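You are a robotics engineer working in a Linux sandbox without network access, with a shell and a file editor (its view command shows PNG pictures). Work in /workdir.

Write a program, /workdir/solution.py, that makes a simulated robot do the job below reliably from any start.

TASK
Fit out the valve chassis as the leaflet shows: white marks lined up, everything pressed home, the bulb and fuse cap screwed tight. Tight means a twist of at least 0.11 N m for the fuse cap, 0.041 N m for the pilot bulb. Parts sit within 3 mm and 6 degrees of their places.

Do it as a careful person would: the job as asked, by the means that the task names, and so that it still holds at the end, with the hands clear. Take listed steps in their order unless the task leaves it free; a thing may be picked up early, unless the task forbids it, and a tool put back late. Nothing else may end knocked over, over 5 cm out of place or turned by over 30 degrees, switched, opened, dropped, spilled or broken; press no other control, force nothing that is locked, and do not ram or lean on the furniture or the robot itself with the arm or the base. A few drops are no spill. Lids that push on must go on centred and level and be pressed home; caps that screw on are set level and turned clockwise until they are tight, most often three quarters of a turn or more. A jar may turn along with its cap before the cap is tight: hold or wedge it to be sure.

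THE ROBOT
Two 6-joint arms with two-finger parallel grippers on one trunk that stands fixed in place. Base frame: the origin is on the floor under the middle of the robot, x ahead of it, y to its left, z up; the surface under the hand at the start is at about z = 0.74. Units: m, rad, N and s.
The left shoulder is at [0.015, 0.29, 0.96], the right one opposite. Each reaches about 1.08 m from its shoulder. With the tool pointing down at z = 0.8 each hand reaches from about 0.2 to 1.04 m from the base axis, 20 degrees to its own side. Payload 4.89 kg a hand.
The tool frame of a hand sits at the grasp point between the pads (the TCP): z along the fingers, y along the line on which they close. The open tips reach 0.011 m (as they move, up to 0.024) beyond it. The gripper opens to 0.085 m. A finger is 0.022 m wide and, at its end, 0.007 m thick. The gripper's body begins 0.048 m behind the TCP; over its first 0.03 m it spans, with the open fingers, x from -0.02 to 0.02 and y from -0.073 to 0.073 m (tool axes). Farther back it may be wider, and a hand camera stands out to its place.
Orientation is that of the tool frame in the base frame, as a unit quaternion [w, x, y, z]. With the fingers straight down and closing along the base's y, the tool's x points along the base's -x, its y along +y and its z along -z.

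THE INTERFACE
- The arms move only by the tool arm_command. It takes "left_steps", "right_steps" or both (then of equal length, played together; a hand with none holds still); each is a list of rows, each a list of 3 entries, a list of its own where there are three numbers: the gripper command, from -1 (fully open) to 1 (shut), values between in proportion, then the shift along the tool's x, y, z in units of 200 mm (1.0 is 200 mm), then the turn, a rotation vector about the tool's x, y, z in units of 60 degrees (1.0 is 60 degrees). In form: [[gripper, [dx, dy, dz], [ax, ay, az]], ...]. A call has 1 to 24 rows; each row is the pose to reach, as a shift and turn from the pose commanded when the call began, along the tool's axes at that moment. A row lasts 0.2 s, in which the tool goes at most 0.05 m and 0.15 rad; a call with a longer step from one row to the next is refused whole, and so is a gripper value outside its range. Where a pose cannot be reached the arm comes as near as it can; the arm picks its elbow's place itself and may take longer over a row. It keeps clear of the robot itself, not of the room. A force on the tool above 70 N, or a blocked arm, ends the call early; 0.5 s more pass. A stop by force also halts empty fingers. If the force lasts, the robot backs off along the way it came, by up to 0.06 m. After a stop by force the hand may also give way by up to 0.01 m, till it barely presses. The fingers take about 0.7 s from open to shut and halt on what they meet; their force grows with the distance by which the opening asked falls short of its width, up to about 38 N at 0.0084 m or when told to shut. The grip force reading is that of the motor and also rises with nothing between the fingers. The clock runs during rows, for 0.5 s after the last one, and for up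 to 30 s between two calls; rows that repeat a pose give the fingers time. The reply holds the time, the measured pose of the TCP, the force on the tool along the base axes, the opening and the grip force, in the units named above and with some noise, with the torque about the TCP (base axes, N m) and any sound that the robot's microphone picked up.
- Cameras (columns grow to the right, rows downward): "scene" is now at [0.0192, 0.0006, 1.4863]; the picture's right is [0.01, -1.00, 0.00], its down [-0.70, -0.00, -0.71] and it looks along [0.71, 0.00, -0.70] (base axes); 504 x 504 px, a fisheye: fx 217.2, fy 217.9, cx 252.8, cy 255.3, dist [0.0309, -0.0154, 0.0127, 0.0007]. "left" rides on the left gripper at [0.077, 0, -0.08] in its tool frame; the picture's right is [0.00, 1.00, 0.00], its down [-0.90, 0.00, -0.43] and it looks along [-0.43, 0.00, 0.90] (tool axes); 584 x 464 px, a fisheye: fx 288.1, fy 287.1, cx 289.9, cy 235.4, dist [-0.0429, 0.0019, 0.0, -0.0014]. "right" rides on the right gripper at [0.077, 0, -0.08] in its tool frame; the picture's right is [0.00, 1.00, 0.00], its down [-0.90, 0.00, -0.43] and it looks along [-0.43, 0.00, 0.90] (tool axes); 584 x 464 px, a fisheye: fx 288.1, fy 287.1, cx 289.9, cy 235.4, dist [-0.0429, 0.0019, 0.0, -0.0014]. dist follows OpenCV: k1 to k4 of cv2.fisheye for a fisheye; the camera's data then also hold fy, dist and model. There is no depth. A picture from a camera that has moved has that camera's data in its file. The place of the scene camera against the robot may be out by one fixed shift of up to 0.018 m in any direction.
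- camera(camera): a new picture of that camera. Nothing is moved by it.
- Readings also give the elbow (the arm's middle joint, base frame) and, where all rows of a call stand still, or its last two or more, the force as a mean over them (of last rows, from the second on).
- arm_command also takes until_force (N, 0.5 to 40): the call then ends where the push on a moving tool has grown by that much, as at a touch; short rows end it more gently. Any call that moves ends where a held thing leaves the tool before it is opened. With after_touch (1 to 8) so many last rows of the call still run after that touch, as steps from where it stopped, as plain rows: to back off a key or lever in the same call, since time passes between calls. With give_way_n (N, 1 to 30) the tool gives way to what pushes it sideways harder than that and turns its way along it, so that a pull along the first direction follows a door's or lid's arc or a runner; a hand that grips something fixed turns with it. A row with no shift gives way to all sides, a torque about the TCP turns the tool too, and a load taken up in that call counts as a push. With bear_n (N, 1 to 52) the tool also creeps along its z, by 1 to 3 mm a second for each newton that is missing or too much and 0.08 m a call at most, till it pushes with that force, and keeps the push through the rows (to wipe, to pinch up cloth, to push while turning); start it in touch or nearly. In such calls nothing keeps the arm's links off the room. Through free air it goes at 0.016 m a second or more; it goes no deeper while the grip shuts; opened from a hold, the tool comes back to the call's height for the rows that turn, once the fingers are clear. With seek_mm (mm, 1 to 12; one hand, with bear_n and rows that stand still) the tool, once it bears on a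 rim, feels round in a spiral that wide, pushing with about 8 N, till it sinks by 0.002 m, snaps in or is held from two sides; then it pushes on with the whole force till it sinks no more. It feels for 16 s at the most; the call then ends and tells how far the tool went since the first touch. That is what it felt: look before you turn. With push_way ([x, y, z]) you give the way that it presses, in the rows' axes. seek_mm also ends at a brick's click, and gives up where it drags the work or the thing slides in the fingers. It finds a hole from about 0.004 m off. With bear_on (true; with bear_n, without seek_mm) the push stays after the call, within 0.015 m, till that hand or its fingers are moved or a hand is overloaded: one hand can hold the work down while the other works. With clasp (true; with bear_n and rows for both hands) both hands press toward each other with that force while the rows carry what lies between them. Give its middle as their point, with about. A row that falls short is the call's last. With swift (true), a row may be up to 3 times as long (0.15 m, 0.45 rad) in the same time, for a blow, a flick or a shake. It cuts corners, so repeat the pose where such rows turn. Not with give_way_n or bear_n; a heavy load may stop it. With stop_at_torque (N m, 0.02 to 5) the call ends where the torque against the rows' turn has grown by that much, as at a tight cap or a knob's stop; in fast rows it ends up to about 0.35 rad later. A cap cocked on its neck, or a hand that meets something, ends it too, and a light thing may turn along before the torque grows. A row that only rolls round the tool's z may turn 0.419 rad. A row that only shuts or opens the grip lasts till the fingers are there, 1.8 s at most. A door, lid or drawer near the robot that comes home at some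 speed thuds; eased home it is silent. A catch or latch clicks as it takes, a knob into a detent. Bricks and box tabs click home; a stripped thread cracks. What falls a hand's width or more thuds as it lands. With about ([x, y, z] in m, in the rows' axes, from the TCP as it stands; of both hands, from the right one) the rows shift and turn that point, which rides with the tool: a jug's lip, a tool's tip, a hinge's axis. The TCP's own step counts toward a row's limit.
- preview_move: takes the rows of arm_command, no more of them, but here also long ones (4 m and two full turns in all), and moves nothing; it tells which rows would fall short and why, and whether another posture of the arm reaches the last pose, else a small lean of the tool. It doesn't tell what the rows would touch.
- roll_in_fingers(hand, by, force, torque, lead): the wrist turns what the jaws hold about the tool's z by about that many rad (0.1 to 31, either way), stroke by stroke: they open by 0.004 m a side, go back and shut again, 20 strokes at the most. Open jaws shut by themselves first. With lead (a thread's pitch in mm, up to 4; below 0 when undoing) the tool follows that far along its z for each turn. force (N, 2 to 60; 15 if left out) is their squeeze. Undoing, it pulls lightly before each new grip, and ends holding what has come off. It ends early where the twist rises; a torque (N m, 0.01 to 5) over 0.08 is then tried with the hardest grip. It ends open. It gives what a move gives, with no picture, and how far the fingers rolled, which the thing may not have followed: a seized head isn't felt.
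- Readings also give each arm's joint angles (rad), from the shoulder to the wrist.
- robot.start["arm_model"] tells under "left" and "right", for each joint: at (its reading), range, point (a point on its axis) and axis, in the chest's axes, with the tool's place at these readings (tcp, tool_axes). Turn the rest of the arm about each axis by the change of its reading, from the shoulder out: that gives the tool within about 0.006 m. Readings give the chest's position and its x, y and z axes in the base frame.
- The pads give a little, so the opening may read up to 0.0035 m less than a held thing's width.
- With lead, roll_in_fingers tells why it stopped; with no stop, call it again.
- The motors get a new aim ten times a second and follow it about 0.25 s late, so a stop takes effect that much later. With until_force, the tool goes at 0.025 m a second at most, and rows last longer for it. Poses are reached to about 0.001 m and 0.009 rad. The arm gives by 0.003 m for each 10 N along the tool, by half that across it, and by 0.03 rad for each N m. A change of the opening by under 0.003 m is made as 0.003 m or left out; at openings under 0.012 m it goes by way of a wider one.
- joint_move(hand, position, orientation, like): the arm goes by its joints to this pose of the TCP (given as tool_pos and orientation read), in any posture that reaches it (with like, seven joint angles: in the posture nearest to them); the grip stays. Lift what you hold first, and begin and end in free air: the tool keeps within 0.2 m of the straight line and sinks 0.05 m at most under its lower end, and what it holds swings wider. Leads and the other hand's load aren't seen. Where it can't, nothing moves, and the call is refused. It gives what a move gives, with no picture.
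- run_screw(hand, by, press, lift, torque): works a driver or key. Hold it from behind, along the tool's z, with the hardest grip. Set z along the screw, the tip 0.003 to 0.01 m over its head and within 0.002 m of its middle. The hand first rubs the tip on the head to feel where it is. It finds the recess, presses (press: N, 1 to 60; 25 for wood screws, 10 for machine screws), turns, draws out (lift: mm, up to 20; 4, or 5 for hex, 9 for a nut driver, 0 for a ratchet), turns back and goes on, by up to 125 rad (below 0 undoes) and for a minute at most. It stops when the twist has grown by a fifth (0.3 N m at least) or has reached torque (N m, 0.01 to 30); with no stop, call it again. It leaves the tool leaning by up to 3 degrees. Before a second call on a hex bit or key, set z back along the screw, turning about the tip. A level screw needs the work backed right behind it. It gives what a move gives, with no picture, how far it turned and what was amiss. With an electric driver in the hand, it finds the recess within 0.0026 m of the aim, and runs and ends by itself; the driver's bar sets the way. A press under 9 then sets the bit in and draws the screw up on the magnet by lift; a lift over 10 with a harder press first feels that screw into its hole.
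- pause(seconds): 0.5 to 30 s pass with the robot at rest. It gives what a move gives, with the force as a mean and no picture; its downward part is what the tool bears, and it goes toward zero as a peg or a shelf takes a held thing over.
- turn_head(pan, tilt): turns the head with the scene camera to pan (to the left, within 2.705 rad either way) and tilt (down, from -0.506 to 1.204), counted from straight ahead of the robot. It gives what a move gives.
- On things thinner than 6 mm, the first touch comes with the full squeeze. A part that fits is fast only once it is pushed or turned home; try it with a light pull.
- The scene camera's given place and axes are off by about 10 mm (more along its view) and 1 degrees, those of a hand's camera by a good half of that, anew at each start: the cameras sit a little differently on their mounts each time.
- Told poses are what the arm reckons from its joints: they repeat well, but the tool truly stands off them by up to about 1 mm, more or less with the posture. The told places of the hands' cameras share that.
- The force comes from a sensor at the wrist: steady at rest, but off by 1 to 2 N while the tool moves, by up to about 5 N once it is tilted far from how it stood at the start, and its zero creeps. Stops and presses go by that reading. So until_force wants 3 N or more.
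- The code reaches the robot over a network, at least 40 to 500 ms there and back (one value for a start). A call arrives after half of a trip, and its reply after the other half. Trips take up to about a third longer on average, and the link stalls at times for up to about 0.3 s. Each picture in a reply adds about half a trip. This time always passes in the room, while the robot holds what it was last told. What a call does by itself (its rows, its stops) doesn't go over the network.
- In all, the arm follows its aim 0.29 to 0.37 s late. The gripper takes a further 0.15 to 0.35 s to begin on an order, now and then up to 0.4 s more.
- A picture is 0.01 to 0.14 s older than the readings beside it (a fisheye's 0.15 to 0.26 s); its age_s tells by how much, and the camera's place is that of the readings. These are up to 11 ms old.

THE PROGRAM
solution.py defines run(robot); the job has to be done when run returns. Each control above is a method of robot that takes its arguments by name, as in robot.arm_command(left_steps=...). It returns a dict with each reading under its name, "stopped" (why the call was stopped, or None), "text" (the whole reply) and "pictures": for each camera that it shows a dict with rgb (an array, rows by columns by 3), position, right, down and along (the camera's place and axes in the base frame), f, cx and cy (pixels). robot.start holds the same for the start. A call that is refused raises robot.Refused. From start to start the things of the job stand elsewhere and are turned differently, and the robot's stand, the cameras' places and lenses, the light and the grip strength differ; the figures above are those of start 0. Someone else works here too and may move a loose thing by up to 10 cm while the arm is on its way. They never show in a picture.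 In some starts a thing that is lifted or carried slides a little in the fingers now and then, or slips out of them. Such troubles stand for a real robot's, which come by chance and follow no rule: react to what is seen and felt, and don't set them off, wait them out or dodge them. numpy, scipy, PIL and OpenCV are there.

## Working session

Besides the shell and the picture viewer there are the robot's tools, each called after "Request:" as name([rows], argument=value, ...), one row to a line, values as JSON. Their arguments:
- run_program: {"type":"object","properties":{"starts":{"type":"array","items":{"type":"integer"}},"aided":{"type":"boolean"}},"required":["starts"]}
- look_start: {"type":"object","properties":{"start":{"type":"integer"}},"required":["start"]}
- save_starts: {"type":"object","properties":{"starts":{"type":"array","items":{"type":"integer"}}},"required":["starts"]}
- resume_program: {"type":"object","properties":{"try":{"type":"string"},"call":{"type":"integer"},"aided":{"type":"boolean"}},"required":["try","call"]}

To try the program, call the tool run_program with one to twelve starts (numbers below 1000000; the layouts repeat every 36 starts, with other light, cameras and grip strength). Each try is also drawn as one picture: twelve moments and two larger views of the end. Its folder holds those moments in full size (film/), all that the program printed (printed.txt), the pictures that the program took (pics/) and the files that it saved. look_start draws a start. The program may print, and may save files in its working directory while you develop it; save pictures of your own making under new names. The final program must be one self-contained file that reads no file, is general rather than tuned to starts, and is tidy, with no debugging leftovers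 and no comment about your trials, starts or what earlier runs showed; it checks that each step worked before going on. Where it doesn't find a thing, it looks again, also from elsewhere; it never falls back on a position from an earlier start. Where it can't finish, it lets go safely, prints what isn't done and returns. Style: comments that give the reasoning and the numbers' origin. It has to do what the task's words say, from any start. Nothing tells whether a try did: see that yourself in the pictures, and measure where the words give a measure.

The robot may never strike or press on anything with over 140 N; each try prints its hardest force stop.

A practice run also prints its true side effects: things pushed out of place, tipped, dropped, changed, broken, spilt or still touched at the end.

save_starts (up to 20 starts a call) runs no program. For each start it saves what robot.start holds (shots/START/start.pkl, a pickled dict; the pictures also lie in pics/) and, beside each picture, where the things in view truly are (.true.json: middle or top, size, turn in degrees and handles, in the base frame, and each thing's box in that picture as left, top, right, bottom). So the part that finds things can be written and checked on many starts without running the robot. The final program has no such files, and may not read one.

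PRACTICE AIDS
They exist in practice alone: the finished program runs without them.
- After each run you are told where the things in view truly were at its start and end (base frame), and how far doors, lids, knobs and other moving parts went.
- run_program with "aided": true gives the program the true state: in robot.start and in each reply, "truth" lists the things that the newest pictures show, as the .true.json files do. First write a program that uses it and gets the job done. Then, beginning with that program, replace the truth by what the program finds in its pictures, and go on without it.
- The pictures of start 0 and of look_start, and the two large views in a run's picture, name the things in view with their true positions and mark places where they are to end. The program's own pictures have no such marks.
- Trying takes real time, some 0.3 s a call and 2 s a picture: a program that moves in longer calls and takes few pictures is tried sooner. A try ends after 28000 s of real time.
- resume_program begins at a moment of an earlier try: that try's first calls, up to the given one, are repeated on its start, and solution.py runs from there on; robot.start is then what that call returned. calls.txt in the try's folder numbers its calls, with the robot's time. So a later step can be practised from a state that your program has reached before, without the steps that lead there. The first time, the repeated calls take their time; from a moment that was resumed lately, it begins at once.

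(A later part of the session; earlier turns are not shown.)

Request:
run_program(starts=[20,21,22,23,24,25,26,27,28,29,30,31], aided=false)

```text
start 20: the program ran to its end; ended at 2504 s after 1178 calls; force stops 0; side effects: none; picture: runs/040_start20/film.png
truly, at the start (base frame, m): valve chassis middle [0.683, 0.08, 0.787], turned -90.0 degrees; long fuse middle [0.607, -0.168, 0.76], turned -90.0 degrees; rectifier valve middle [0.508, 0.534, 0.758], turned 164.0 degrees; smoothing capacitor middle [0.825, 0.138, 0.756], turned -104.0 degrees; output valve middle [0.827, 0.257, 0.755], turned -154.0 degrees; output valve middle [0.84, 0.052, 0.755], turned -137.0 degrees; small valve middle [0.622, 0.273, 0.754], turned -86.0 degrees; small valve middle [0.515, 0.288, 0.754], turned 167.0 degrees; small valve middle [0.852, 0.376, 0.754], turned 121.0 degrees; coil module middle [0.765, 0.536, 0.756], turned -179.0 degrees; coil module middle [0.521, 0.418, 0.756], turned 30.0 degrees; screening can middle [0.66, -0.194, 0.775], turned -151.0 degrees; screening can middle [0.537, -0.146, 0.759], turned 98.0 degrees; screening can middle [0.532, -0.246, 0.759], turned -13.0 degrees; pilot bulb middle [0.526, 0.069, 0.746], turned 38.0 degrees; fuse cap middle [0.561, -0.334, 0.75], turned 30.0 degrees
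truly, at the end (base frame, m): valve chassis middle [0.683, 0.08, 0.787], turned -90.0 degrees; rectifier valve middle [0.749, 0.142, 0.833], turned -89.0 degrees; smoothing capacitor middle [0.749, 0.08, 0.823], turned -90.0 degrees; output valve middle [0.749, -0.044, 0.828], turned -90.0 degrees; output valve middle [0.749, 0.018, 0.828], turned -89.0 degrees; coil module middle [0.683, 0.018, 0.819], turned -90.0 degrees; coil module middle [0.683, 0.142, 0.819], turned -90.0 degrees; screening can middle [0.683, 0.204, 0.821], turned -59.0 degrees; screening can middle [0.683, 0.08, 0.821], turned -113.0 degrees; screening can middle [0.683, -0.044, 0.821], turned -166.0 degrees; fuse cap middle [0.617, 0.208, 0.804], turned -21.0 degrees; bulb hood middle [0.617, 0.148, 0.802], turned 158.0 degrees; small knob middle [0.617, 0.018, 0.793], turned 35.0 degrees; small knob middle [0.617, 0.08, 0.793], turned -130.0 degrees; tuning knob middle [0.617, -0.044, 0.793], turned 67.0 degrees; valve holder middle [0.673, 0.39, 0.75], turned -90.0 degrees
output valve: the fingers met something 8 mm short of the output valve
small valve: a small valve had to be pushed into the open first
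hood: a hood had to be shifted first

start 21: the program ran to its end; ended at 2208 s after 1191 calls; force stops 0; side effects: none; picture: runs/040_start21/film.png
truly, at the start (base frame, m): valve chassis middle [0.736, 0.073, 0.787], turned 175.0 degrees; long fuse middle [0.657, -0.218, 0.76], turned -90.0 degrees; rectifier valve middle [0.692, 0.219, 0.758], turned 73.0 degrees; smoothing capacitor middle [0.775, 0.472, 0.76], turned 93.0 degrees; output valve middle [0.579, 0.449, 0.755], turned -19.0 degrees; output valve middle [0.646, 0.515, 0.755], turned 168.0 degrees; small valve middle [0.916, 0.327, 0.754], turned -90.0 degrees; small valve middle [0.565, 0.239, 0.754], turned -152.0 degrees; small valve middle [0.886, 0.434, 0.754], turned -42.0 degrees; coil module middle [0.871, 0.249, 0.756], turned 116.0 degrees; coil module middle [0.571, 0.345, 0.756], turned 156.0 degrees; screening can middle [0.757, -0.254, 0.775], turned -23.0 degrees; screening can middle [0.595, -0.281, 0.759], turned -151.0 degrees; screening can middle [0.697, -0.137, 0.759], turned -136.0 degrees; pilot bulb middle [0.792, -0.144, 0.746], turned 61.0 degrees; fuse cap middle [0.707, -0.199, 0.766], turned -139.0 degrees
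truly, at the end (base frame, m): valve chassis middle [0.736, 0.073, 0.787], turned 175.0 degrees; rectifier valve middle [0.793, 0.002, 0.833], turned 175.0 degrees; smoothing capacitor middle [0.731, 0.008, 0.823], turned 175.0 degrees; output valve middle [0.607, 0.018, 0.828], turned 175.0 degrees; output valve middle [0.669, 0.013, 0.828], turned 174.0 degrees; coil module middle [0.798, 0.068, 0.819], turned 175.0 degrees; coil module middle [0.675, 0.079, 0.819], turned 175.0 degrees; screening can middle [0.736, 0.073, 0.821], turned 166.0 degrees; screening can middle [0.613, 0.084, 0.821], turned 56.0 degrees; screening can middle [0.86, 0.063, 0.821], turned -154.0 degrees; fuse cap middle [0.869, 0.129, 0.804], turned -142.0 degrees; bulb hood middle [0.81, 0.134, 0.802], turned -124.0 degrees; small knob middle [0.68, 0.144, 0.793], turned -28.0 degrees; small knob middle [0.742, 0.139, 0.793], turned 39.0 degrees; tuning knob middle [0.618, 0.149, 0.793], turned -168.0 degrees; valve holder middle [0.723, 0.34, 0.75], turned -90.0 degrees
small valve: the small valve has moved in the jaws

start 22: the program ran to its end; ended at 2113 s after 1147 calls; force stops 0; side effects: none; picture: runs/040_start22/film.png
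truly, at the start (base frame, m): valve chassis middle [0.683, 0.03, 0.787], turned -90.0 degrees; long fuse middle [0.605, -0.199, 0.76], turned -91.0 degrees; rectifier valve middle [0.792, 0.298, 0.758], turned 176.0 degrees; smoothing capacitor middle [0.511, 0.404, 0.756], turned 7.0 degrees; output valve middle [0.523, 0.286, 0.755], turned 25.0 degrees; output valve middle [0.842, 0.156, 0.755], turned 143.0 degrees; small valve middle [0.859, 0.233, 0.754], turned 85.0 degrees; small valve middle [0.714, 0.511, 0.754], turned -157.0 degrees; small valve middle [0.517, 0.128, 0.754], turned -177.0 degrees; coil module middle [0.815, 0.425, 0.756], turned 84.0 degrees; coil module middle [0.557, 0.447, 0.756], turned -170.0 degrees; screening can middle [0.535, -0.194, 0.759], turned 83.0 degrees; screening can middle [0.799, -0.247, 0.759], turned 92.0 degrees; screening can middle [0.556, -0.373, 0.759], turned 102.0 degrees; pilot bulb middle [0.855, -0.249, 0.746], turned -21.0 degrees; fuse cap middle [0.673, -0.433, 0.75], turned 57.0 degrees
truly, at the end (base frame, m): valve chassis middle [0.683, 0.03, 0.787], turned -90.0 degrees; rectifier valve middle [0.749, 0.092, 0.833], turned -91.0 degrees; smoothing capacitor middle [0.75, 0.03, 0.824], turned -92.0 degrees; output valve middle [0.749, -0.032, 0.829], turned -89.0 degrees; output valve middle [0.749, -0.094, 0.828], turned -91.0 degrees; coil module middle [0.683, -0.032, 0.819], turned -89.0 degrees; coil module middle [0.683, 0.092, 0.819], turned -90.0 degrees; screening can middle [0.683, 0.03, 0.821], turned 149.0 degrees; screening can middle [0.683, -0.094, 0.821], turned 120.0 degrees; screening can middle [0.683, 0.154, 0.821], turned -180.0 degrees; fuse cap middle [0.617, 0.158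, 0.804], turned 160.0 degrees; bulb hood middle [0.617, 0.098, 0.802], turned 121.0 degrees; small knob middle [0.617, -0.032, 0.793], turned 26.0 degrees; small knob middle [0.617, 0.03, 0.793], turned 24.0 degrees; tuning knob middle [0.617, -0.094, 0.793], turned -100.0 degrees; valve holder middle [0.673, 0.34, 0.75], turned -90.0 degrees
small knob: the small knob isn't where it was seen

start 23: the program ran to its end; ended at 2375 s after 1277 calls; force stops 0; side effects: none; picture: runs/040_start23/film.png
truly, at the start (base frame, m): valve chassis middle [0.733, 0.03, 0.787], turned -90.0 degrees; long fuse middle [0.678, -0.201, 0.76], turned -95.0 degrees; rectifier valve middle [0.848, 0.326, 0.758], turned -6.0 degrees; smoothing capacitor middle [0.92, 0.433, 0.755], turned -162.0 degrees; output valve middle [0.87, 0.399, 0.755], turned 77.0 degrees; output valve middle [0.79, 0.22, 0.782], turned 105.0 degrees; small valve middle [0.564, 0.112, 0.754], turned 67.0 degrees; small valve middle [0.635, 0.496, 0.754], turned 105.0 degrees; small valve middle [0.887, 0.141, 0.754], turned 116.0 degrees; coil module middle [0.857, 0.243, 0.756], turned 36.0 degrees; coil module middle [0.558, 0.283, 0.756], turned -94.0 degrees; screening can middle [0.597, -0.423, 0.759], turned -67.0 degrees; screening can middle [0.689, -0.431, 0.759], turned 94.0 degrees; screening can middle [0.584, -0.297, 0.759], turned 179.0 degrees; pilot bulb middle [0.78, -0.467, 0.746], turned 145.0 degrees; fuse cap middle [0.564, -0.213, 0.75], turned -170.0 degrees
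truly, at the end (base frame, m): valve chassis middle [0.733, 0.03, 0.787], turned -90.0 degrees; rectifier valve middle [0.799, 0.092, 0.832], turned -90.0 degrees; smoothing capacitor middle [0.799, 0.03, 0.823], turned -91.0 degrees; output valve middle [0.799, -0.032, 0.828], turned -91.0 degrees; output valve middle [0.799, -0.094, 0.828], turned -91.0 degrees; coil module middle [0.733, 0.092, 0.819], turned -90.0 degrees; coil module middle [0.733, -0.032, 0.819], turned -90.0 degrees; screening can middle [0.733, -0.094, 0.821], turned -164.0 degrees; screening can middle [0.733, 0.154, 0.821], turned 92.0 degrees; screening can middle [0.733, 0.03, 0.821], turned 100.0 degrees; fuse cap middle [0.667, 0.158, 0.804], turned 98.0 degrees; bulb hood middle [0.667, 0.098, 0.802], turned -62.0 degrees; small knob middle [0.667, -0.032, 0.793], turned 44.0 degrees; small knob middle [0.667, 0.03, 0.793], turned -66.0 degrees; tuning knob middle [0.667, -0.094, 0.793], turned 150.0 degrees; valve holder middle [0.723, 0.341, 0.75], turned -89.0 degrees
output valve: the output valve isn't where it was seen
output valve: the output valve isn't where it was seen
output valve: a coil had to be shifted first
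output valve: a output valve had to be pushed into the open first
small knob: a small knob had to be shifted first

start 24: the program ran to its end; ended at 1000 s after 469 calls; force stops 0; side effects: none; picture: runs/040_start24/film.png
truly, at the start (base frame, m): valve chassis middle [0.818, -0.071, 0.787], turned 91.0 degrees; long fuse middle [0.693, -0.354, 0.76], turned -78.0 degrees; rectifier valve middle [0.604, 0.137, 0.758], turned -126.0 degrees; smoothing capacitor middle [0.883, 0.249, 0.755], turned 91.0 degrees; output valve middle [0.834, 0.391, 0.755], turned 75.0 degrees; output valve middle [0.604, 0.087, 0.755], turned -125.0 degrees; small valve middle [0.952, 0.145, 0.754], turned 168.0 degrees; small valve middle [0.618, 0.429, 0.754], turned -148.0 degrees; small valve middle [0.593, 0.339, 0.754], turned 49.0 degrees; coil module middle [0.592, 0.004, 0.756], turned -159.0 degrees; coil module middle [0.609, 0.254, 0.756], turned -83.0 degrees; screening can middle [0.693, -0.283, 0.759], turned 65.0 degrees; screening can middle [0.827, -0.526, 0.759], turned 56.0 degrees; screening can middle [0.588, -0.314, 0.759], turned 104.0 degrees; pilot bulb middle [0.543, -0.39, 0.746], turned -86.0 degrees; fuse cap middle [0.558, -0.112, 0.75], turned -65.0 degrees
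truly, at the end (base frame, m): valve chassis middle [0.818, -0.071, 0.787], turned 91.0 degrees; long fuse middle [0.693, -0.354, 0.76], turned -78.0 degrees; rectifier valve middle [0.753, -0.134, 0.833], turned 91.0 degrees; smoothing capacitor middle [0.752, -0.072, 0.823], turned 91.0 degrees; output valve middle [0.75, 0.052, 0.829], turned 90.0 degrees; output valve middle [0.751, -0.01, 0.829], turned 91.0 degrees; small valve middle [0.952, 0.145, 0.754], turned 168.0 degrees; small valve middle [0.82, -0.195, 0.819], turned 92.0 degrees; small valve middle [0.593, 0.339, 0.754], turned 49.0 degrees; coil module middle [0.592, 0.004, 0.756], turned -159.0 degrees; coil module middle [0.609, 0.254, 0.756], turned -83.0 degrees; screening can middle [0.693, -0.283, 0.759], turned 65.0 degrees; screening can middle [0.827, -0.526, 0.759], turned 56.0 degrees; screening can middle [0.588, -0.314, 0.759], turned 104.0 degrees; pilot bulb middle [0.543, -0.39, 0.746], turned -86.0 degrees; fuse cap middle [0.558, -0.112, 0.75], turned -65.0 degrees
small valve: no hand can get at the seat of the small valve
small valve: no hand can get at the seat of the small valve
small valve: no hand can get at the seat of the small valve
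small valve: no hand can get at the seat of the small valve
small valve: no hand can get at the seat of the small valve
small valve: no hand can get at the seat of the small valve
small valve: no hand can get at the seat of the small valve
small valve: no hand can get at the seat of the small valve
small valve: no hand can get at the seat of the small valve
small valve: no hand can get at the seat of the small valve
small valve: no hand can get at the seat of the small valve
small valve: no hand can get at the seat of the small valve
small valve: no hand can get at the seat of the small valve
small valve: no hand can get at the seat of the small valve
small valve: no hand can get at the seat of the small valve
small valve: no hand can get at the seat of the small valve
small valve: no hand can get at the seat of the small valve
small valve: no hand can get at the seat of the small valve
small valve: no hand can get at the seat of the small valve
small valve: no hand can get at the seat of the small valve
small valve: no hand can get at the seat of the small valve
small valve: no hand can get at the seat of the small valve
small valve: no hand can get at the seat of the small valve
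small valve: no hand can get at the seat of the small valve
Stopped: the small valve isn't home after 24 attempts. Not done: small valve, small valve, coil, coil, can, can, can, bulb, fuse, hood, fuse cap, small knob, small knob, tuning knob.

start 25: the program ran to its end; ended at 2203 s after 983 calls; force stops 0; side effects: none; picture: runs/040_start25/film.png
truly, at the start (base frame, m): valve chassis middle [0.642, -0.094, 0.787], turned -172.0 degrees; long fuse middle [0.557, -0.268, 0.76], turned -90.0 degrees; rectifier valve middle [0.78, 0.268, 0.758], turned 81.0 degrees; smoothing capacitor middle [0.614, 0.072, 0.756], turned -4.0 degrees; output valve middle [0.454, 0.369, 0.755], turned -37.0 degrees; output valve middle [0.792, 0.389, 0.755], turned 158.0 degrees; small valve middle [0.495, 0.148, 0.754], turned 60.0 degrees; small valve middle [0.489, 0.078, 0.754], turned 63.0 degrees; small valve middle [0.658, 0.445, 0.754], turned -31.0 degrees; coil module middle [0.763, 0.13, 0.756], turned 138.0 degrees; coil module middle [0.479, 0.25, 0.756], turned 103.0 degrees; screening can middle [0.758, -0.253, 0.759], turned -2.0 degrees; screening can middle [0.771, -0.442, 0.759], turned 94.0 degrees; screening can middle [0.482, -0.31, 0.758], turned -129.0 degrees; pilot bulb middle [0.565, -0.476, 0.746], turned 82.0 degrees; fuse cap middle [0.493, -0.357, 0.75], turned 177.0 degrees
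truly, at the end (base frame, m): valve chassis middle [0.642, -0.094, 0.787], turned -172.0 degrees; long fuse middle [0.557, -0.268, 0.76], turned -90.0 degrees; rectifier valve middle [0.713, -0.151, 0.832], turned -173.0 degrees; smoothing capacitor middle [0.651, -0.16, 0.823], turned -173.0 degrees; output valve middle [0.59, -0.168, 0.828], turned -171.0 degrees; output valve middle [0.528, -0.177, 0.828], turned -171.0 degrees; coil module middle [0.703, -0.085, 0.819], turned -172.0 degrees; coil module middle [0.581, -0.103, 0.819], turned -172.0 degrees; screening can middle [0.519, -0.111, 0.821], turned 126.0 degrees; screening can middle [0.642, -0.094, 0.821], turned 85.0 degrees; screening can middle [0.765, -0.077, 0.821], turned -127.0 degrees; fuse cap middle [0.493, -0.357, 0.75], turned 177.0 degrees; bulb hood middle [0.772, -0.323, 0.75], turned -41.0 degrees; small knob middle [0.56, -0.349, 0.765], turned 157.0 degrees; small knob middle [0.614, -0.457, 0.749], turned -74.0 degrees; tuning knob middle [0.76, -0.38, 0.749], turned 5.0 degrees
fuse: the fuse isn't where it was seen
fuse: the fuse isn't where it was seen
fuse: the jaws shut to 0 mm on the fuse of 6 mm
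fuse: from close by, the fuse lies otherwise than it seemed to
fuse: from close by, the fuse lies otherwise than it seemed to
fuse: the fuse isn't where it was seen
fuse: the fuse isn't where it was seen
fuse: the fuse isn't where it was seen
fuse: the fuse isn't where it was seen
fuse: the fuse isn't where it was seen
fuse: the fuse isn't where it was seen
fuse: the fuse isn't where it was seen
fuse: the fuse isn't where it was seen
fuse: the fuse isn't where it was seen
fuse: the fuse isn't where it was seen
fuse: the fuse isn't where it was seen
fuse: from close by, the fuse lies otherwise than it seemed to
fuse: the fuse isn't where it was seen
fuse: the fuse isn't where it was seen
fuse: the fuse isn't where it was seen
fuse: the fuse isn't where it was seen
fuse: the fuse isn't where it was seen
fuse: the fuse isn't where it was seen
fuse: the fuse isn't where it was seen
Stopped: the fuse isn't home after 24 attempts. Not done: fuse, hood, fuse cap, small knob, small knob, tuning knob.

start 26: the program ran to its end; ended at 2741 s after 1271 calls; force stops 0; side effects: none; picture: runs/040_start26/film.png
truly, at the start (base frame, m): valve chassis middle [0.633, 0.08, 0.787], turned -90.0 degrees; long fuse middle [0.557, -0.168, 0.76], turned -90.0 degrees; rectifier valve middle [0.778, 0.244, 0.758], turned 73.0 degrees; smoothing capacitor middle [0.457, 0.499, 0.756], turned -121.0 degrees; output valve middle [0.65, 0.543, 0.755], turned 82.0 degrees; output valve middle [0.76, 0.451, 0.755], turned 57.0 degrees; small valve middle [0.473, 0.183, 0.754], turned 90.0 degrees; small valve middle [0.459, 0.251, 0.754], turned -77.0 degrees; small valve middle [0.479, 0.09, 0.754], turned 105.0 degrees; coil module middle [0.792, 0.334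, 0.756], turned 136.0 degrees; coil module middle [0.457, 0.399, 0.756], turned -135.0 degrees; screening can middle [0.784, 0.003, 0.759], turned 154.0 degrees; screening can middle [0.76, -0.168, 0.759], turned 86.0 degrees; screening can middle [0.482, -0.257, 0.759], turned 155.0 degrees; pilot bulb middle [0.454, -0.102, 0.746], turned 75.0 degrees; fuse cap middle [0.573, -0.389, 0.749], turned -4.0 degrees
truly, at the end (base frame, m): valve chassis middle [0.633, 0.08, 0.787], turned -90.0 degrees; rectifier valve middle [0.699, 0.142, 0.832], turned -91.0 degrees; smoothing capacitor middle [0.699, 0.08, 0.823], turned -89.0 degrees; output valve middle [0.699, 0.018, 0.828], turned -89.0 degrees; output valve middle [0.699, -0.044, 0.829], turned -90.0 degrees; coil module middle [0.634, 0.142, 0.82], turned -90.0 degrees; coil module middle [0.633, 0.018, 0.819], turned -90.0 degrees; screening can middle [0.633, 0.204, 0.821], turned -99.0 degrees; screening can middle [0.633, -0.044, 0.821], turned -152.0 degrees; screening can middle [0.633, 0.08, 0.821], turned -153.0 degrees; fuse cap middle [0.567, 0.208, 0.804], turned 91.0 degrees; bulb hood middle [0.567, 0.148, 0.802], turned 68.0 degrees; small knob middle [0.567, 0.08, 0.793], turned -50.0 degrees; small knob middle [0.567, 0.018, 0.793], turned -166.0 degrees; tuning knob middle [0.567, -0.044, 0.793], turned 141.0 degrees; valve holder middle [0.623, 0.39, 0.75], turned -90.0 degrees
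rectifier: the rectifier has moved in the jaws
rectifier: the rectifier can't be made out in the right hand
rectifier: the rectifier can't be made out in the right hand
rectifier: the rectifier stopped -2.7 mm from its seat's rim
output valve: the output valve has moved in the jaws

start 27: the program ran to its end; ended at 2204 s after 1122 calls; force stops 1, the hardest at 70 N; side effects: none; picture: runs/040_start27/film.png
truly, at the start (base frame, m): valve chassis middle [0.783, -0.02, 0.787], turned -90.0 degrees; long fuse middle [0.73, -0.278, 0.76], turned -88.0 degrees; rectifier valve middle [0.865, 0.491, 0.758], turned -10.0 degrees; smoothing capacitor middle [0.614, 0.188, 0.782], turned 159.0 degrees; output valve middle [0.694, 0.487, 0.755], turned 170.0 degrees; output valve middle [0.948, 0.377, 0.755], turned 35.0 degrees; small valve middle [0.924, 0.279, 0.754], turned 40.0 degrees; small valve middle [0.604, 0.303, 0.754], turned 155.0 degrees; small valve middle [0.613, 0.053, 0.754], turned -79.0 degrees; coil module middle [0.625, 0.406, 0.756], turned -88.0 degrees; coil module middle [0.938, 0.106, 0.756], turned 136.0 degrees; screening can middle [0.923, -0.068, 0.759], turned -53.0 degrees; screening can middle [0.685, -0.447, 0.759], turned -82.0 degrees; screening can middle [0.776, -0.262, 0.775], turned 101.0 degrees; pilot bulb middle [0.706, -0.226, 0.746], turned 174.0 degrees; fuse cap middle [0.655, -0.102, 0.75], turned 178.0 degrees
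truly, at the end (base frame, m): valve chassis middle [0.783, -0.02, 0.787], turned -90.0 degrees; long fuse middle [0.717, 0.108, 0.796], turned -60.0 degrees; rectifier valve middle [0.849, 0.042, 0.832], turned -90.0 degrees; smoothing capacitor middle [0.849, -0.02, 0.823], turned -91.0 degrees; output valve middle [0.849, -0.082, 0.828], turned -91.0 degrees; output valve middle [0.849, -0.144, 0.829], turned -90.0 degrees; coil module middle [0.783, 0.042, 0.819], turned -90.0 degrees; coil module middle [0.783, -0.082, 0.819], turned -89.0 degrees; screening can middle [0.783, -0.144, 0.821], turned 135.0 degrees; screening can middle [0.783, 0.104, 0.821], turned -180.0 degrees; screening can middle [0.783, -0.02, 0.821], turned 47.0 degrees; fuse cap middle [0.717, 0.108, 0.804], turned 174.0 degrees; bulb hood middle [0.717, 0.048, 0.802], turned -91.0 degrees; small knob middle [0.717, -0.082, 0.793], turned -136.0 degrees; small knob middle [0.717, -0.02, 0.793], turned -125.0 degrees; tuning knob middle [0.717, -0.144, 0.793], turned 151.0 degrees

start 28: the program ran to its end; ended at 2016 s after 785 calls; force stops 0; side effects: none; picture: runs/040_start28/film.png
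truly, at the start (base frame, m): valve chassis middle [0.833, 0.08, 0.787], turned -90.0 degrees; long fuse middle [0.758, -0.181, 0.76], turned -91.0 degrees; rectifier valve middle [0.796, 0.266, 0.785], turned -33.0 degrees; smoothing capacitor middle [0.947, 0.281, 0.756], turned -46.0 degrees; output valve middle [0.948, 0.355, 0.755], turned 152.0 degrees; output valve middle [0.977, 0.123, 0.755], turned 147.0 degrees; small valve middle [1.081, 0.369, 0.754], turned 10.0 degrees; small valve middle [0.674, 0.308, 0.754], turned -144.0 degrees; small valve middle [0.657, 0.076, 0.754], turned -108.0 degrees; coil module middle [0.695, 0.201, 0.756], turned 100.0 degrees; coil module middle [0.653, 0.412, 0.756], turned -124.0 degrees; screening can middle [0.888, -0.245, 0.775], turned -36.0 degrees; screening can middle [0.963, -0.171, 0.759], turned 138.0 degrees; screening can middle [0.89, -0.346, 0.775], turned -120.0 degrees; pilot bulb middle [0.799, -0.391, 0.746], turned 87.0 degrees; fuse cap middle [0.681, -0.309, 0.75], turned 170.0 degrees
truly, at the end (base frame, m): valve chassis middle [0.833, 0.08, 0.787], turned -90.0 degrees; long fuse middle [0.758, -0.181, 0.76], turned -91.0 degrees; rectifier valve middle [0.899, 0.142, 0.833], turned -90.0 degrees; smoothing capacitor middle [0.899, 0.08, 0.823], turned -91.0 degrees; output valve middle [0.899, 0.018, 0.829], turned -90.0 degrees; output valve middle [0.977, 0.123, 0.755], turned 147.0 degrees; small valve middle [1.081, 0.369, 0.754], turned 10.0 degrees; small valve middle [0.674, 0.308, 0.754], turned -144.0 degrees; small valve middle [0.657, 0.076, 0.754], turned -108.0 degrees; coil module middle [0.695, 0.201, 0.756], turned 100.0 degrees; coil module middle [0.653, 0.412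, 0.756], turned -124.0 degrees; screening can middle [0.888, -0.245, 0.775], turned -36.0 degrees; screening can middle [0.963, -0.171, 0.759], turned 138.0 degrees; screening can middle [0.89, -0.346, 0.775], turned -120.0 degrees; pilot bulb middle [0.799, -0.391, 0.746], turned 87.0 degrees; fuse cap middle [0.681, -0.309, 0.75], turned 170.0 degrees
rectifier: the rectifier has moved in the jaws
output valve: no output valve was known to lie where a hand can take it
output valve: no output valve was known to lie where a hand can take it
output valve: no output valve was known to lie where a hand can take it
output valve: no output valve was known to lie where a hand can take it
output valve: no output valve was known to lie where a hand can take it
output valve: from close by, the output valve lies otherwise than it seemed to
output valve: no output valve was known to lie where a hand can take it
output valve: no output valve was known to lie where a hand can take it
output valve: no output valve was known to lie where a hand can take it
output valve: no output valve was known to lie where a hand can take it
output valve: no output valve was known to lie where a hand can take it
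output valve: no output valve was known to lie where a hand can take it
output valve: no output valve was known to lie where a hand can take it
output valve: no output valve was known to lie where a hand can take it
output valve: no output valve was known to lie where a hand can take it
output valve: no output valve was known to lie where a hand can take it
output valve: no output valve was known to lie where a hand can take it
output valve: the output valve can't be taken as it lies
output valve: no output valve was known to lie where a hand can take it
output valve: no output valve was known to lie where a hand can take it
output valve: no output valve was known to lie where a hand can take it
output valve: no output valve was known to lie where a hand can take it
output valve: no output valve was known to lie where a hand can take it
output valve: no output valve was known to lie where a hand can take it
Stopped: the output valve isn't home after 24 attempts. Not done: output valve, small valve, small valve, small valve, coil, coil, can, can, can, bulb, fuse, hood, fuse cap, small knob, small knob, tuning knob.

start 29: the program ran to its end; ended at 2790 s after 1435 calls; force stops 0; side effects: none; picture: runs/040_start29/film.png
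truly, at the start (base frame, m): valve chassis middle [0.834, -0.035, 0.787], turned -178.0 degrees; long fuse middle [0.757, -0.218, 0.76], turned -90.0 degrees; rectifier valve middle [1.05, 0.443, 0.758], turned 157.0 degrees; smoothing capacitor middle [0.938, 0.162, 0.756], turned -136.0 degrees; output valve middle [0.785, 0.139, 0.755], turned 128.0 degrees; output valve middle [0.67, 0.476, 0.755], turned -114.0 degrees; small valve middle [0.969, 0.35, 0.754], turned -24.0 degrees; small valve middle [0.85, 0.493, 0.754], turned 66.0 degrees; small valve middle [0.662, 0.211, 0.754], turned -85.0 degrees; coil module middle [0.665, 0.288, 0.756], turned 24.0 degrees; coil module middle [0.669, 0.143, 0.756], turned 70.0 degrees; screening can middle [0.904, -0.352, 0.775], turned -3.0 degrees; screening can middle [0.833, -0.239, 0.775], turned -125.0 degrees; screening can middle [0.673, -0.378, 0.759], turned 114.0 degrees; pilot bulb middle [0.912, -0.169, 0.746], turned -172.0 degrees; fuse cap middle [0.816, -0.404, 0.75], turned 48.0 degrees
truly, at the end (base frame, m): valve chassis middle [0.834, -0.035, 0.787], turned -178.0 degrees; rectifier valve middle [0.898, -0.099, 0.833], turned -179.0 degrees; smoothing capacitor middle [0.836, -0.101, 0.823], turned -178.0 degrees; output valve middle [0.712, -0.104, 0.828], turned -179.0 degrees; output valve middle [0.774, -0.103, 0.829], turned -179.0 degrees; coil module middle [0.896, -0.033, 0.82], turned -178.0 degrees; coil module middle [0.772, -0.037, 0.819], turned -179.0 degrees; screening can middle [0.834, -0.035, 0.821], turned 149.0 degrees; screening can middle [0.71, -0.039, 0.821], turned 61.0 degrees; screening can middle [0.958, -0.031, 0.821], turned -118.0 degrees; fuse cap middle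 [0.96, 0.035, 0.807], turned 35.0 degrees; small knob middle [0.98, -0.225, 0.749], turned -47.0 degrees; small knob middle [0.704, -0.512, 0.752], turned 105.0 degrees; tuning knob middle [0.746, -0.259, 0.765], turned -87.0 degrees
can: the can isn't where it was seen
bulb: a small knob had to be shifted first
bulb: a bulb had to be shifted first
fuse cap: no grasp of the fuse cap will do to put it in
fuse cap: no grasp of the fuse cap will do to put it in
fuse cap: no grasp of the fuse cap will do to put it in
fuse cap: no grasp of the fuse cap will do to put it in
fuse cap: no hand has room to turn the fuse cap
fuse cap: no hand has room to turn the fuse cap
fuse cap: no hand has room to turn the fuse cap
fuse cap: no hand has room to turn the fuse cap
fuse cap: no hand has room to turn the fuse cap
fuse cap: no hand has room to turn the fuse cap
fuse cap: no hand has room to turn the fuse cap
fuse cap: no hand has room to turn the fuse cap
fuse cap: no hand has room to turn the fuse cap
fuse cap: no hand has room to turn the fuse cap
fuse cap: no hand has room to turn the fuse cap
fuse cap: no hand has room to turn the fuse cap
fuse cap: no hand has room to turn the fuse cap
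fuse cap: no hand has room to turn the fuse cap
fuse cap: no hand has room to turn the fuse cap
fuse cap: no hand has room to turn the fuse cap
fuse cap: no hand has room to turn the fuse cap
fuse cap: no hand has room to turn the fuse cap
fuse cap: no hand has room to turn the fuse cap
Stopped: the fuse cap isn't home after 24 attempts. Not done: fuse cap, small knob, small knob, tuning knob.

start 30: the program ran to its end; ended at 74 s after 43 calls; force stops 0; side effects: none; picture: runs/040_start30/film.png
truly, at the start (base frame, m): valve chassis middle [0.733, 0.03, 0.787], turned -90.0 degrees; long fuse middle [0.64, -0.206, 0.76], turned -89.0 degrees; rectifier valve middle [0.854, 0.426, 0.758], turned 36.0 degrees; smoothing capacitor middle [0.563, 0.07, 0.756], turned -106.0 degrees; output valve middle [0.564, 0.247, 0.755], turned -43.0 degrees; output valve middle [0.893, 0.299, 0.755], turned 110.0 degrees; small valve middle [0.945, 0.428, 0.754], turned -116.0 degrees; small valve middle [0.642, 0.224, 0.754], turned -99.0 degrees; small valve middle [0.626, 0.5, 0.754], turned -83.0 degrees; coil module middle [0.889, 0.151, 0.756], turned -24.0 degrees; coil module middle [0.567, 0.388, 0.756], turned -31.0 degrees; screening can middle [0.623, -0.308, 0.775], turned -135.0 degrees; screening can middle [0.692, -0.427, 0.759], turned -16.0 degrees; screening can middle [0.85, -0.401, 0.759], turned 76.0 degrees; pilot bulb middle [0.831, -0.179, 0.746], turned 26.0 degrees; fuse cap middle [0.585, -0.388, 0.75], turned 24.0 degrees
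truly, at the end (base frame, m): valve chassis middle [0.733, 0.03, 0.787], turned -90.0 degrees; long fuse middle [0.64, -0.206, 0.76], turned -89.0 degrees; rectifier valve middle [0.854, 0.426, 0.758], turned 36.0 degrees; smoothing capacitor middle [0.563, 0.07, 0.756], turned -106.0 degrees; output valve middle [0.564, 0.247, 0.755], turned -43.0 degrees; output valve middle [0.893, 0.299, 0.755], turned 110.0 degrees; small valve middle [0.945, 0.428, 0.754], turned -116.0 degrees; small valve middle [0.642, 0.224, 0.754], turned -99.0 degrees; small valve middle [0.626, 0.5, 0.754], turned -83.0 degrees; coil module middle [0.889, 0.151, 0.756], turned -24.0 degrees; coil module middle [0.567, 0.388, 0.756], turned -31.0 degrees; screening can middle [0.623, -0.308, 0.775], turned -135.0 degrees; screening can middle [0.692, -0.427, 0.759], turned -16.0 degrees; screening can middle [0.85, -0.401, 0.759], turned 76.0 degrees; pilot bulb middle [0.831, -0.179, 0.746], turned 26.0 degrees; fuse cap middle [0.585, -0.388, 0.75], turned 24.0 degrees
Stopped: the left camera's pictures don't fit the chassis. Not done: rectifier, capacitor, output valve, output valve, small valve, small valve, small valve, coil, coil, can, can, can, bulb, fuse, hood, fuse cap, small knob, small knob, tuning knob.

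start 31: the program ran to its end; ended at 2571 s after 1179 calls; force stops 0; side effects: none; picture: runs/040_start31/film.png
truly, at the start (base frame, m): valve chassis middle [0.733, 0.062, 0.787], turned -91.0 degrees; long fuse middle [0.708, -0.19, 0.76], turned -77.0 degrees; rectifier valve middle [0.873, 0.3, 0.758], turned -20.0 degrees; smoothing capacitor middle [0.565, 0.234, 0.756], turned -104.0 degrees; output valve middle [0.908, 0.22, 0.755], turned 175.0 degrees; output valve middle [0.592, 0.361, 0.755], turned 176.0 degrees; small valve middle [0.577, 0.484, 0.754], turned -180.0 degrees; small valve middle [0.554, 0.396, 0.754], turned 153.0 degrees; small valve middle [0.628, 0.591, 0.754], turned 160.0 degrees; coil module middle [0.878, 0.525, 0.756], turned 37.0 degrees; coil module middle [0.882, 0.419, 0.756], turned 56.0 degrees; screening can middle [0.86, -0.349, 0.766], turned -22.0 degrees; screening can middle [0.883, -0.06, 0.759], turned 88.0 degrees; screening can middle [0.907, -0.358, 0.759], turned -178.0 degrees; pilot bulb middle [0.561, -0.005, 0.746], turned -149.0 degrees; fuse cap middle [0.566, 0.096, 0.75], turned 52.0 degrees
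truly, at the end (base frame, m): valve chassis middle [0.733, 0.062, 0.787], turned -91.0 degrees; rectifier valve middle [0.799, 0.123, 0.832], turned -91.0 degrees; smoothing capacitor middle [0.799, 0.061, 0.823], turned -90.0 degrees; output valve middle [0.797, -0.063, 0.828], turned -91.0 degrees; output valve middle [0.798, -0.001, 0.828], turned -91.0 degrees; coil module middle [0.733, 0.124, 0.82], turned -92.0 degrees; coil module middle [0.732, 0.0, 0.819], turned -91.0 degrees; screening can middle [0.733, 0.062, 0.821], turned 63.0 degrees; screening can middle [0.734, 0.186, 0.821], turned 47.0 degrees; screening can middle [0.731, -0.062, 0.821], turned 74.0 degrees; fuse cap middle [0.668, 0.191, 0.804], turned -2.0 degrees; bulb hood middle [0.667, 0.131, 0.802], turned 1.0 degrees; small knob middle [0.666, 0.001, 0.793], turned -159.0 degrees; small knob middle [0.667, 0.063, 0.793], turned -47.0 degrees; tuning knob middle [0.665, -0.061, 0.793], turned 153.0 degrees; valve holder middle [0.723, 0.39, 0.75], turned -90.0 degrees
rectifier: the rectifier has moved in the jaws
```

```bash
cd /workdir; ls runs/040_start30/pics | head -60 | tr '\n' ' '; cat src/70_grasps.py; grep -n "def calibrate" -A48 src/5*.py src/4*.py | cut -d- -f3- 
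```

```text
000_left.json 000_left.png 000_right.json 000_right.png 000_scene.json 000_scene.png 002_left.json 002_left.png 003_right.json 003_right.png 007_left.json 007_left.png 009_left.json 009_left.png 012_left.json 012_left.png 014_left.json 014_left.png 016_left.json 016_left.png 019_left.json 019_left.png 023_left.json 023_left.png 026_left.json 026_left.png 028_left.json 028_left.png 030_left.json 030_left.png 033_left.json 033_left.png 035_left.json 035_left.png 039_left.json 039_left.png 042_left.json 042_left.png 044_left.json 044_left.png 046_left.json 046_left.png 049_left.json 049_left.png 051_left.json 051_left.png 

# ---------------------------------------------------------------- grasps
# A grasp is the tool's pose in the part's frame.

PAD_HALF_WIDTH, PAD_LENGTH = 0.011, 0.0375


@lru_cache(maxsize=None)
def profile(name):
    """Places along the part, a millimetre apart, and its half width at each."""
    stations = np.arange(0.5 * MM, length_of(name), MM)
    radii = np.zeros(len(stations))
    for solid in SHAPES[name].solids:
        z = stations - solid.T[2, 3]
        radii = np.maximum(radii, (np.abs(z) <= solid.half[2]) * (solid.radius(z) if solid.radii else solid.half[0]))
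    return stations, radii


def endwise(grasps):
    """Whether the jaws close along the part's axis, not across it. That serves only to get it away from a wall."""
    return np.abs(grasps[..., 2, 1]) > 0.9


def pinch(name, grasps, tips=None):
    """For each grasp: the width between the pads, and the length of the line along which they hold.

    tips: how far the finger tips stand beyond the grasps' origins, if not as at the part's usual width."""
    stations, radii = profile(name)
    p = place(inv(grasps), np.outer(stations, Z))
    depth = (tip_reach(2 * np.median(radii)) if tips is None else tips) - p[..., 2]
    beyond = np.stack([np.abs(p[..., 0]) - PAD_HALF_WIDTH, np.maximum(-depth, depth - PAD_LENGTH)], -1)
    # A slice whose middle is beyond the pads may still meet them farther out, where it is thinner.
    out = (np.maximum(beyond - MM, 0) / (np.abs(grasps[..., None, 2, 2::-2]) + 0.01)).max(-1)
    radius = np.sqrt(np.maximum(radii ** 2 - out ** 2, 0)).max(-1)
    # The pads give by over a millimetre, so they also hold what is that much thinner. Pins are no handle.
    holding = (beyond.max(-1) < -MM) & (radii > radius[..., None] - 1.3 * MM) & (stations > KINDS[name].pins * MM)
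    return np.where(endwise(grasps), length_of(name), 2 * radius), holding.sum(-1) * MM


def askew(name, grasps):
    """How much wider the square coil is between jaws that stand askew to its faces, which are 24 mm wide."""
    return (name == "coil") * 0.024 * (np.abs(grasps[..., :2, 1]).sum(-1) - 1)


def shakiness(name, grasps):
    """What a grasp costs for holding the part over less than the wanted length."""
    held = pinch(name, grasps)[1] / (KINDS[name].hold * MM)
    return np.where(held > 0.35, 2.5 * np.maximum(1 - held, 0) ** 2, np.inf)


def lean_of(grasps):
    return angle_between(grasps[..., :3, 2], -Z)


class Grasps:
    """The usable grasps of one kind of part, all from its +x side; turning them about its axis gives the rest."""

    def __init__(self, name):
        kind, length = KINDS[name], length_of(name)
        short = length < 0.04
        # The pads may overhang a short part's end, to leave the more of it to the other hand.
        stations = np.arange(-5 * MM, length + 6 * MM, 2 * MM) if short else np.arange(2 * MM, length, 5 * MM)
        bites = np.unique(np.round(np.array([2, 4.5, 7, 10, 14, 19]).clip(0, profile(name)[1].max() / MM + 8))) * MM
        across = [0, np.pi], [0]
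        sides = grid(np.arange(30, 151, 15) * DEG, stations, bites, *across)
        # Along the axis, and nearly so, the depth alone matters: from the top, and from the foot.
        depths = np.array(kind.depths) * MM
        tops = grid(np.array([0, 10, 20, 30, 40]) * DEG, length - depths + 3 * MM, [3 * MM], *across)
        if name == "bulb":
            # Two hands can hardly share its glass. The pads' corner, 4.8 mm past its axis and 18 mm from its foot,
            # takes it from the bench at a slant with which it can go straight to its holder.
            lean, twist, aside = grid(np.array([35, 45, 55]) * DEG, *across)
            bite = (4.8 * MM - PAD_HALF_WIDTH * np.cos(lean)) / np.sin(lean)
            station = 18 * MM + bite * np.cos(lean) - PAD_HALF_WIDTH * np.sin(lean)
            tops = np.hstack([tops, [lean, station, bite, twist, aside]])
        feet = grid(np.array([180, 165]) * DEG, depths + kind.pins * MM - 3 * MM, [3 * MM], *across)
        ends = grid([np.pi / 2], [length / 2] if short else [], bites[:2], [np.pi / 2, -np.pi / 2],
                    np.arange(-9, 10, 3) * MM)
        lean, station, bite, twist, aside = np.concatenate([tops, feet, sides, ends], 1)
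        z = -np.outer(np.sin(lean), X) - np.outer(np.cos(lean), Z)
        at_tips = pose(np.outer(station, Z) + z * bite[:, None] + np.outer(aside, Y), axes(z, np.cross(Y, z)))
        at_tips = at_tips @ spin(Z, twist)
        width = pinch(name, at_tips, 0.0)[0]
        tools = at_tips @ pose(np.outer(-tip_reach(width), Z))
        # Where the hand is: the stretch of the axis that it keeps the other hand from, and whether the part fits in.
        palm, (low, high) = np.zeros(len(tools)), np.zeros((2, len(tools)))
        for w in np.unique(np.round(width / (2 * MM))):
            rows = np.round(width / (2 * MM)) == w
            points = place(tools[rows], gripper(2 * w * MM + 4 * MM).hull)
            palm[rows] = SHAPES[name].gap(points, 0.01).min(1)
            near = norm(points[..., :2]) < w * MM + 0.016
            low[rows], high[rows] = np.where(near, points[..., 2], 1).min(1), np.where(near, points[..., 2], -1).max(1)
        # Off its middle, a part's weight twists it in the jaws; a shallow bite or a thin end lets it squirt out.
        final = np.arange(len(tools)) < len(tops[0])
        shallow = np.interp(bite, [2 * MM, 4 * MM, 9 * MM], [1.6, 0.33, 0]) * (np.sin(lean) > 0.7) * ~final
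        cost = (shakiness(name, tools) + 5 * np.abs(station - length / 2) * np.sin(lean) + 50 * np.abs(aside)
                + shallow + 0.5 * (width < 1.5 * profile(name)[1].max()))
        keep = np.isfinite(cost) & (palm > 0)
        self.tools, self.width, self.cost, self.low, self.high = (a[keep] for a in (tools, width, cost, low, high))
        self.final = final[keep]  # the grasps with which it can be put in
        self.rolls = np.arange(0, 360, 90 if name == "coil" else 15) * DEG

    def all_round(self, rows=True, rolls=None):
        """These rows at every roll: the grasps, and the row of each."""
        row, roll = grid(np.flatnonzero(np.broadcast_to(rows, len(self.tools))), self.rolls if rolls is None else rolls)
        return spin(Z, roll) @ self.tools[row], row


grasps_of = lru_cache(maxsize=None)(Grasps)
src/50_finding.py:339:def calibrate(views, chassis):
    """The true mount of one hand's camera, and the chassis as that arm reckons it, from rolled views.

    A camera may sit 15 mm off its told place, which is some 20 pixels here: so the first slide is long."""
    mount, T = inv(views[0].tool) @ views[0].camera, chassis.T
    for slide, reaches in ((28, (8, 6)), (8, (5, 3)), (2, (3, 2, 1.5))):
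        fit = fit_edges(views, chassis.shape, lambda x, view: (view.tool @ mount @ nudge(x[4:]), moved(T, x)),
                        [0.006, 0.006, 0.0001, 0.03] + [0.006] * 3 + [0.01] * 3, slide, reaches)
        mount, T = mount @ nudge(fit.x[4:]), moved(T, fit.x)
    return mount, T, fit.support
```

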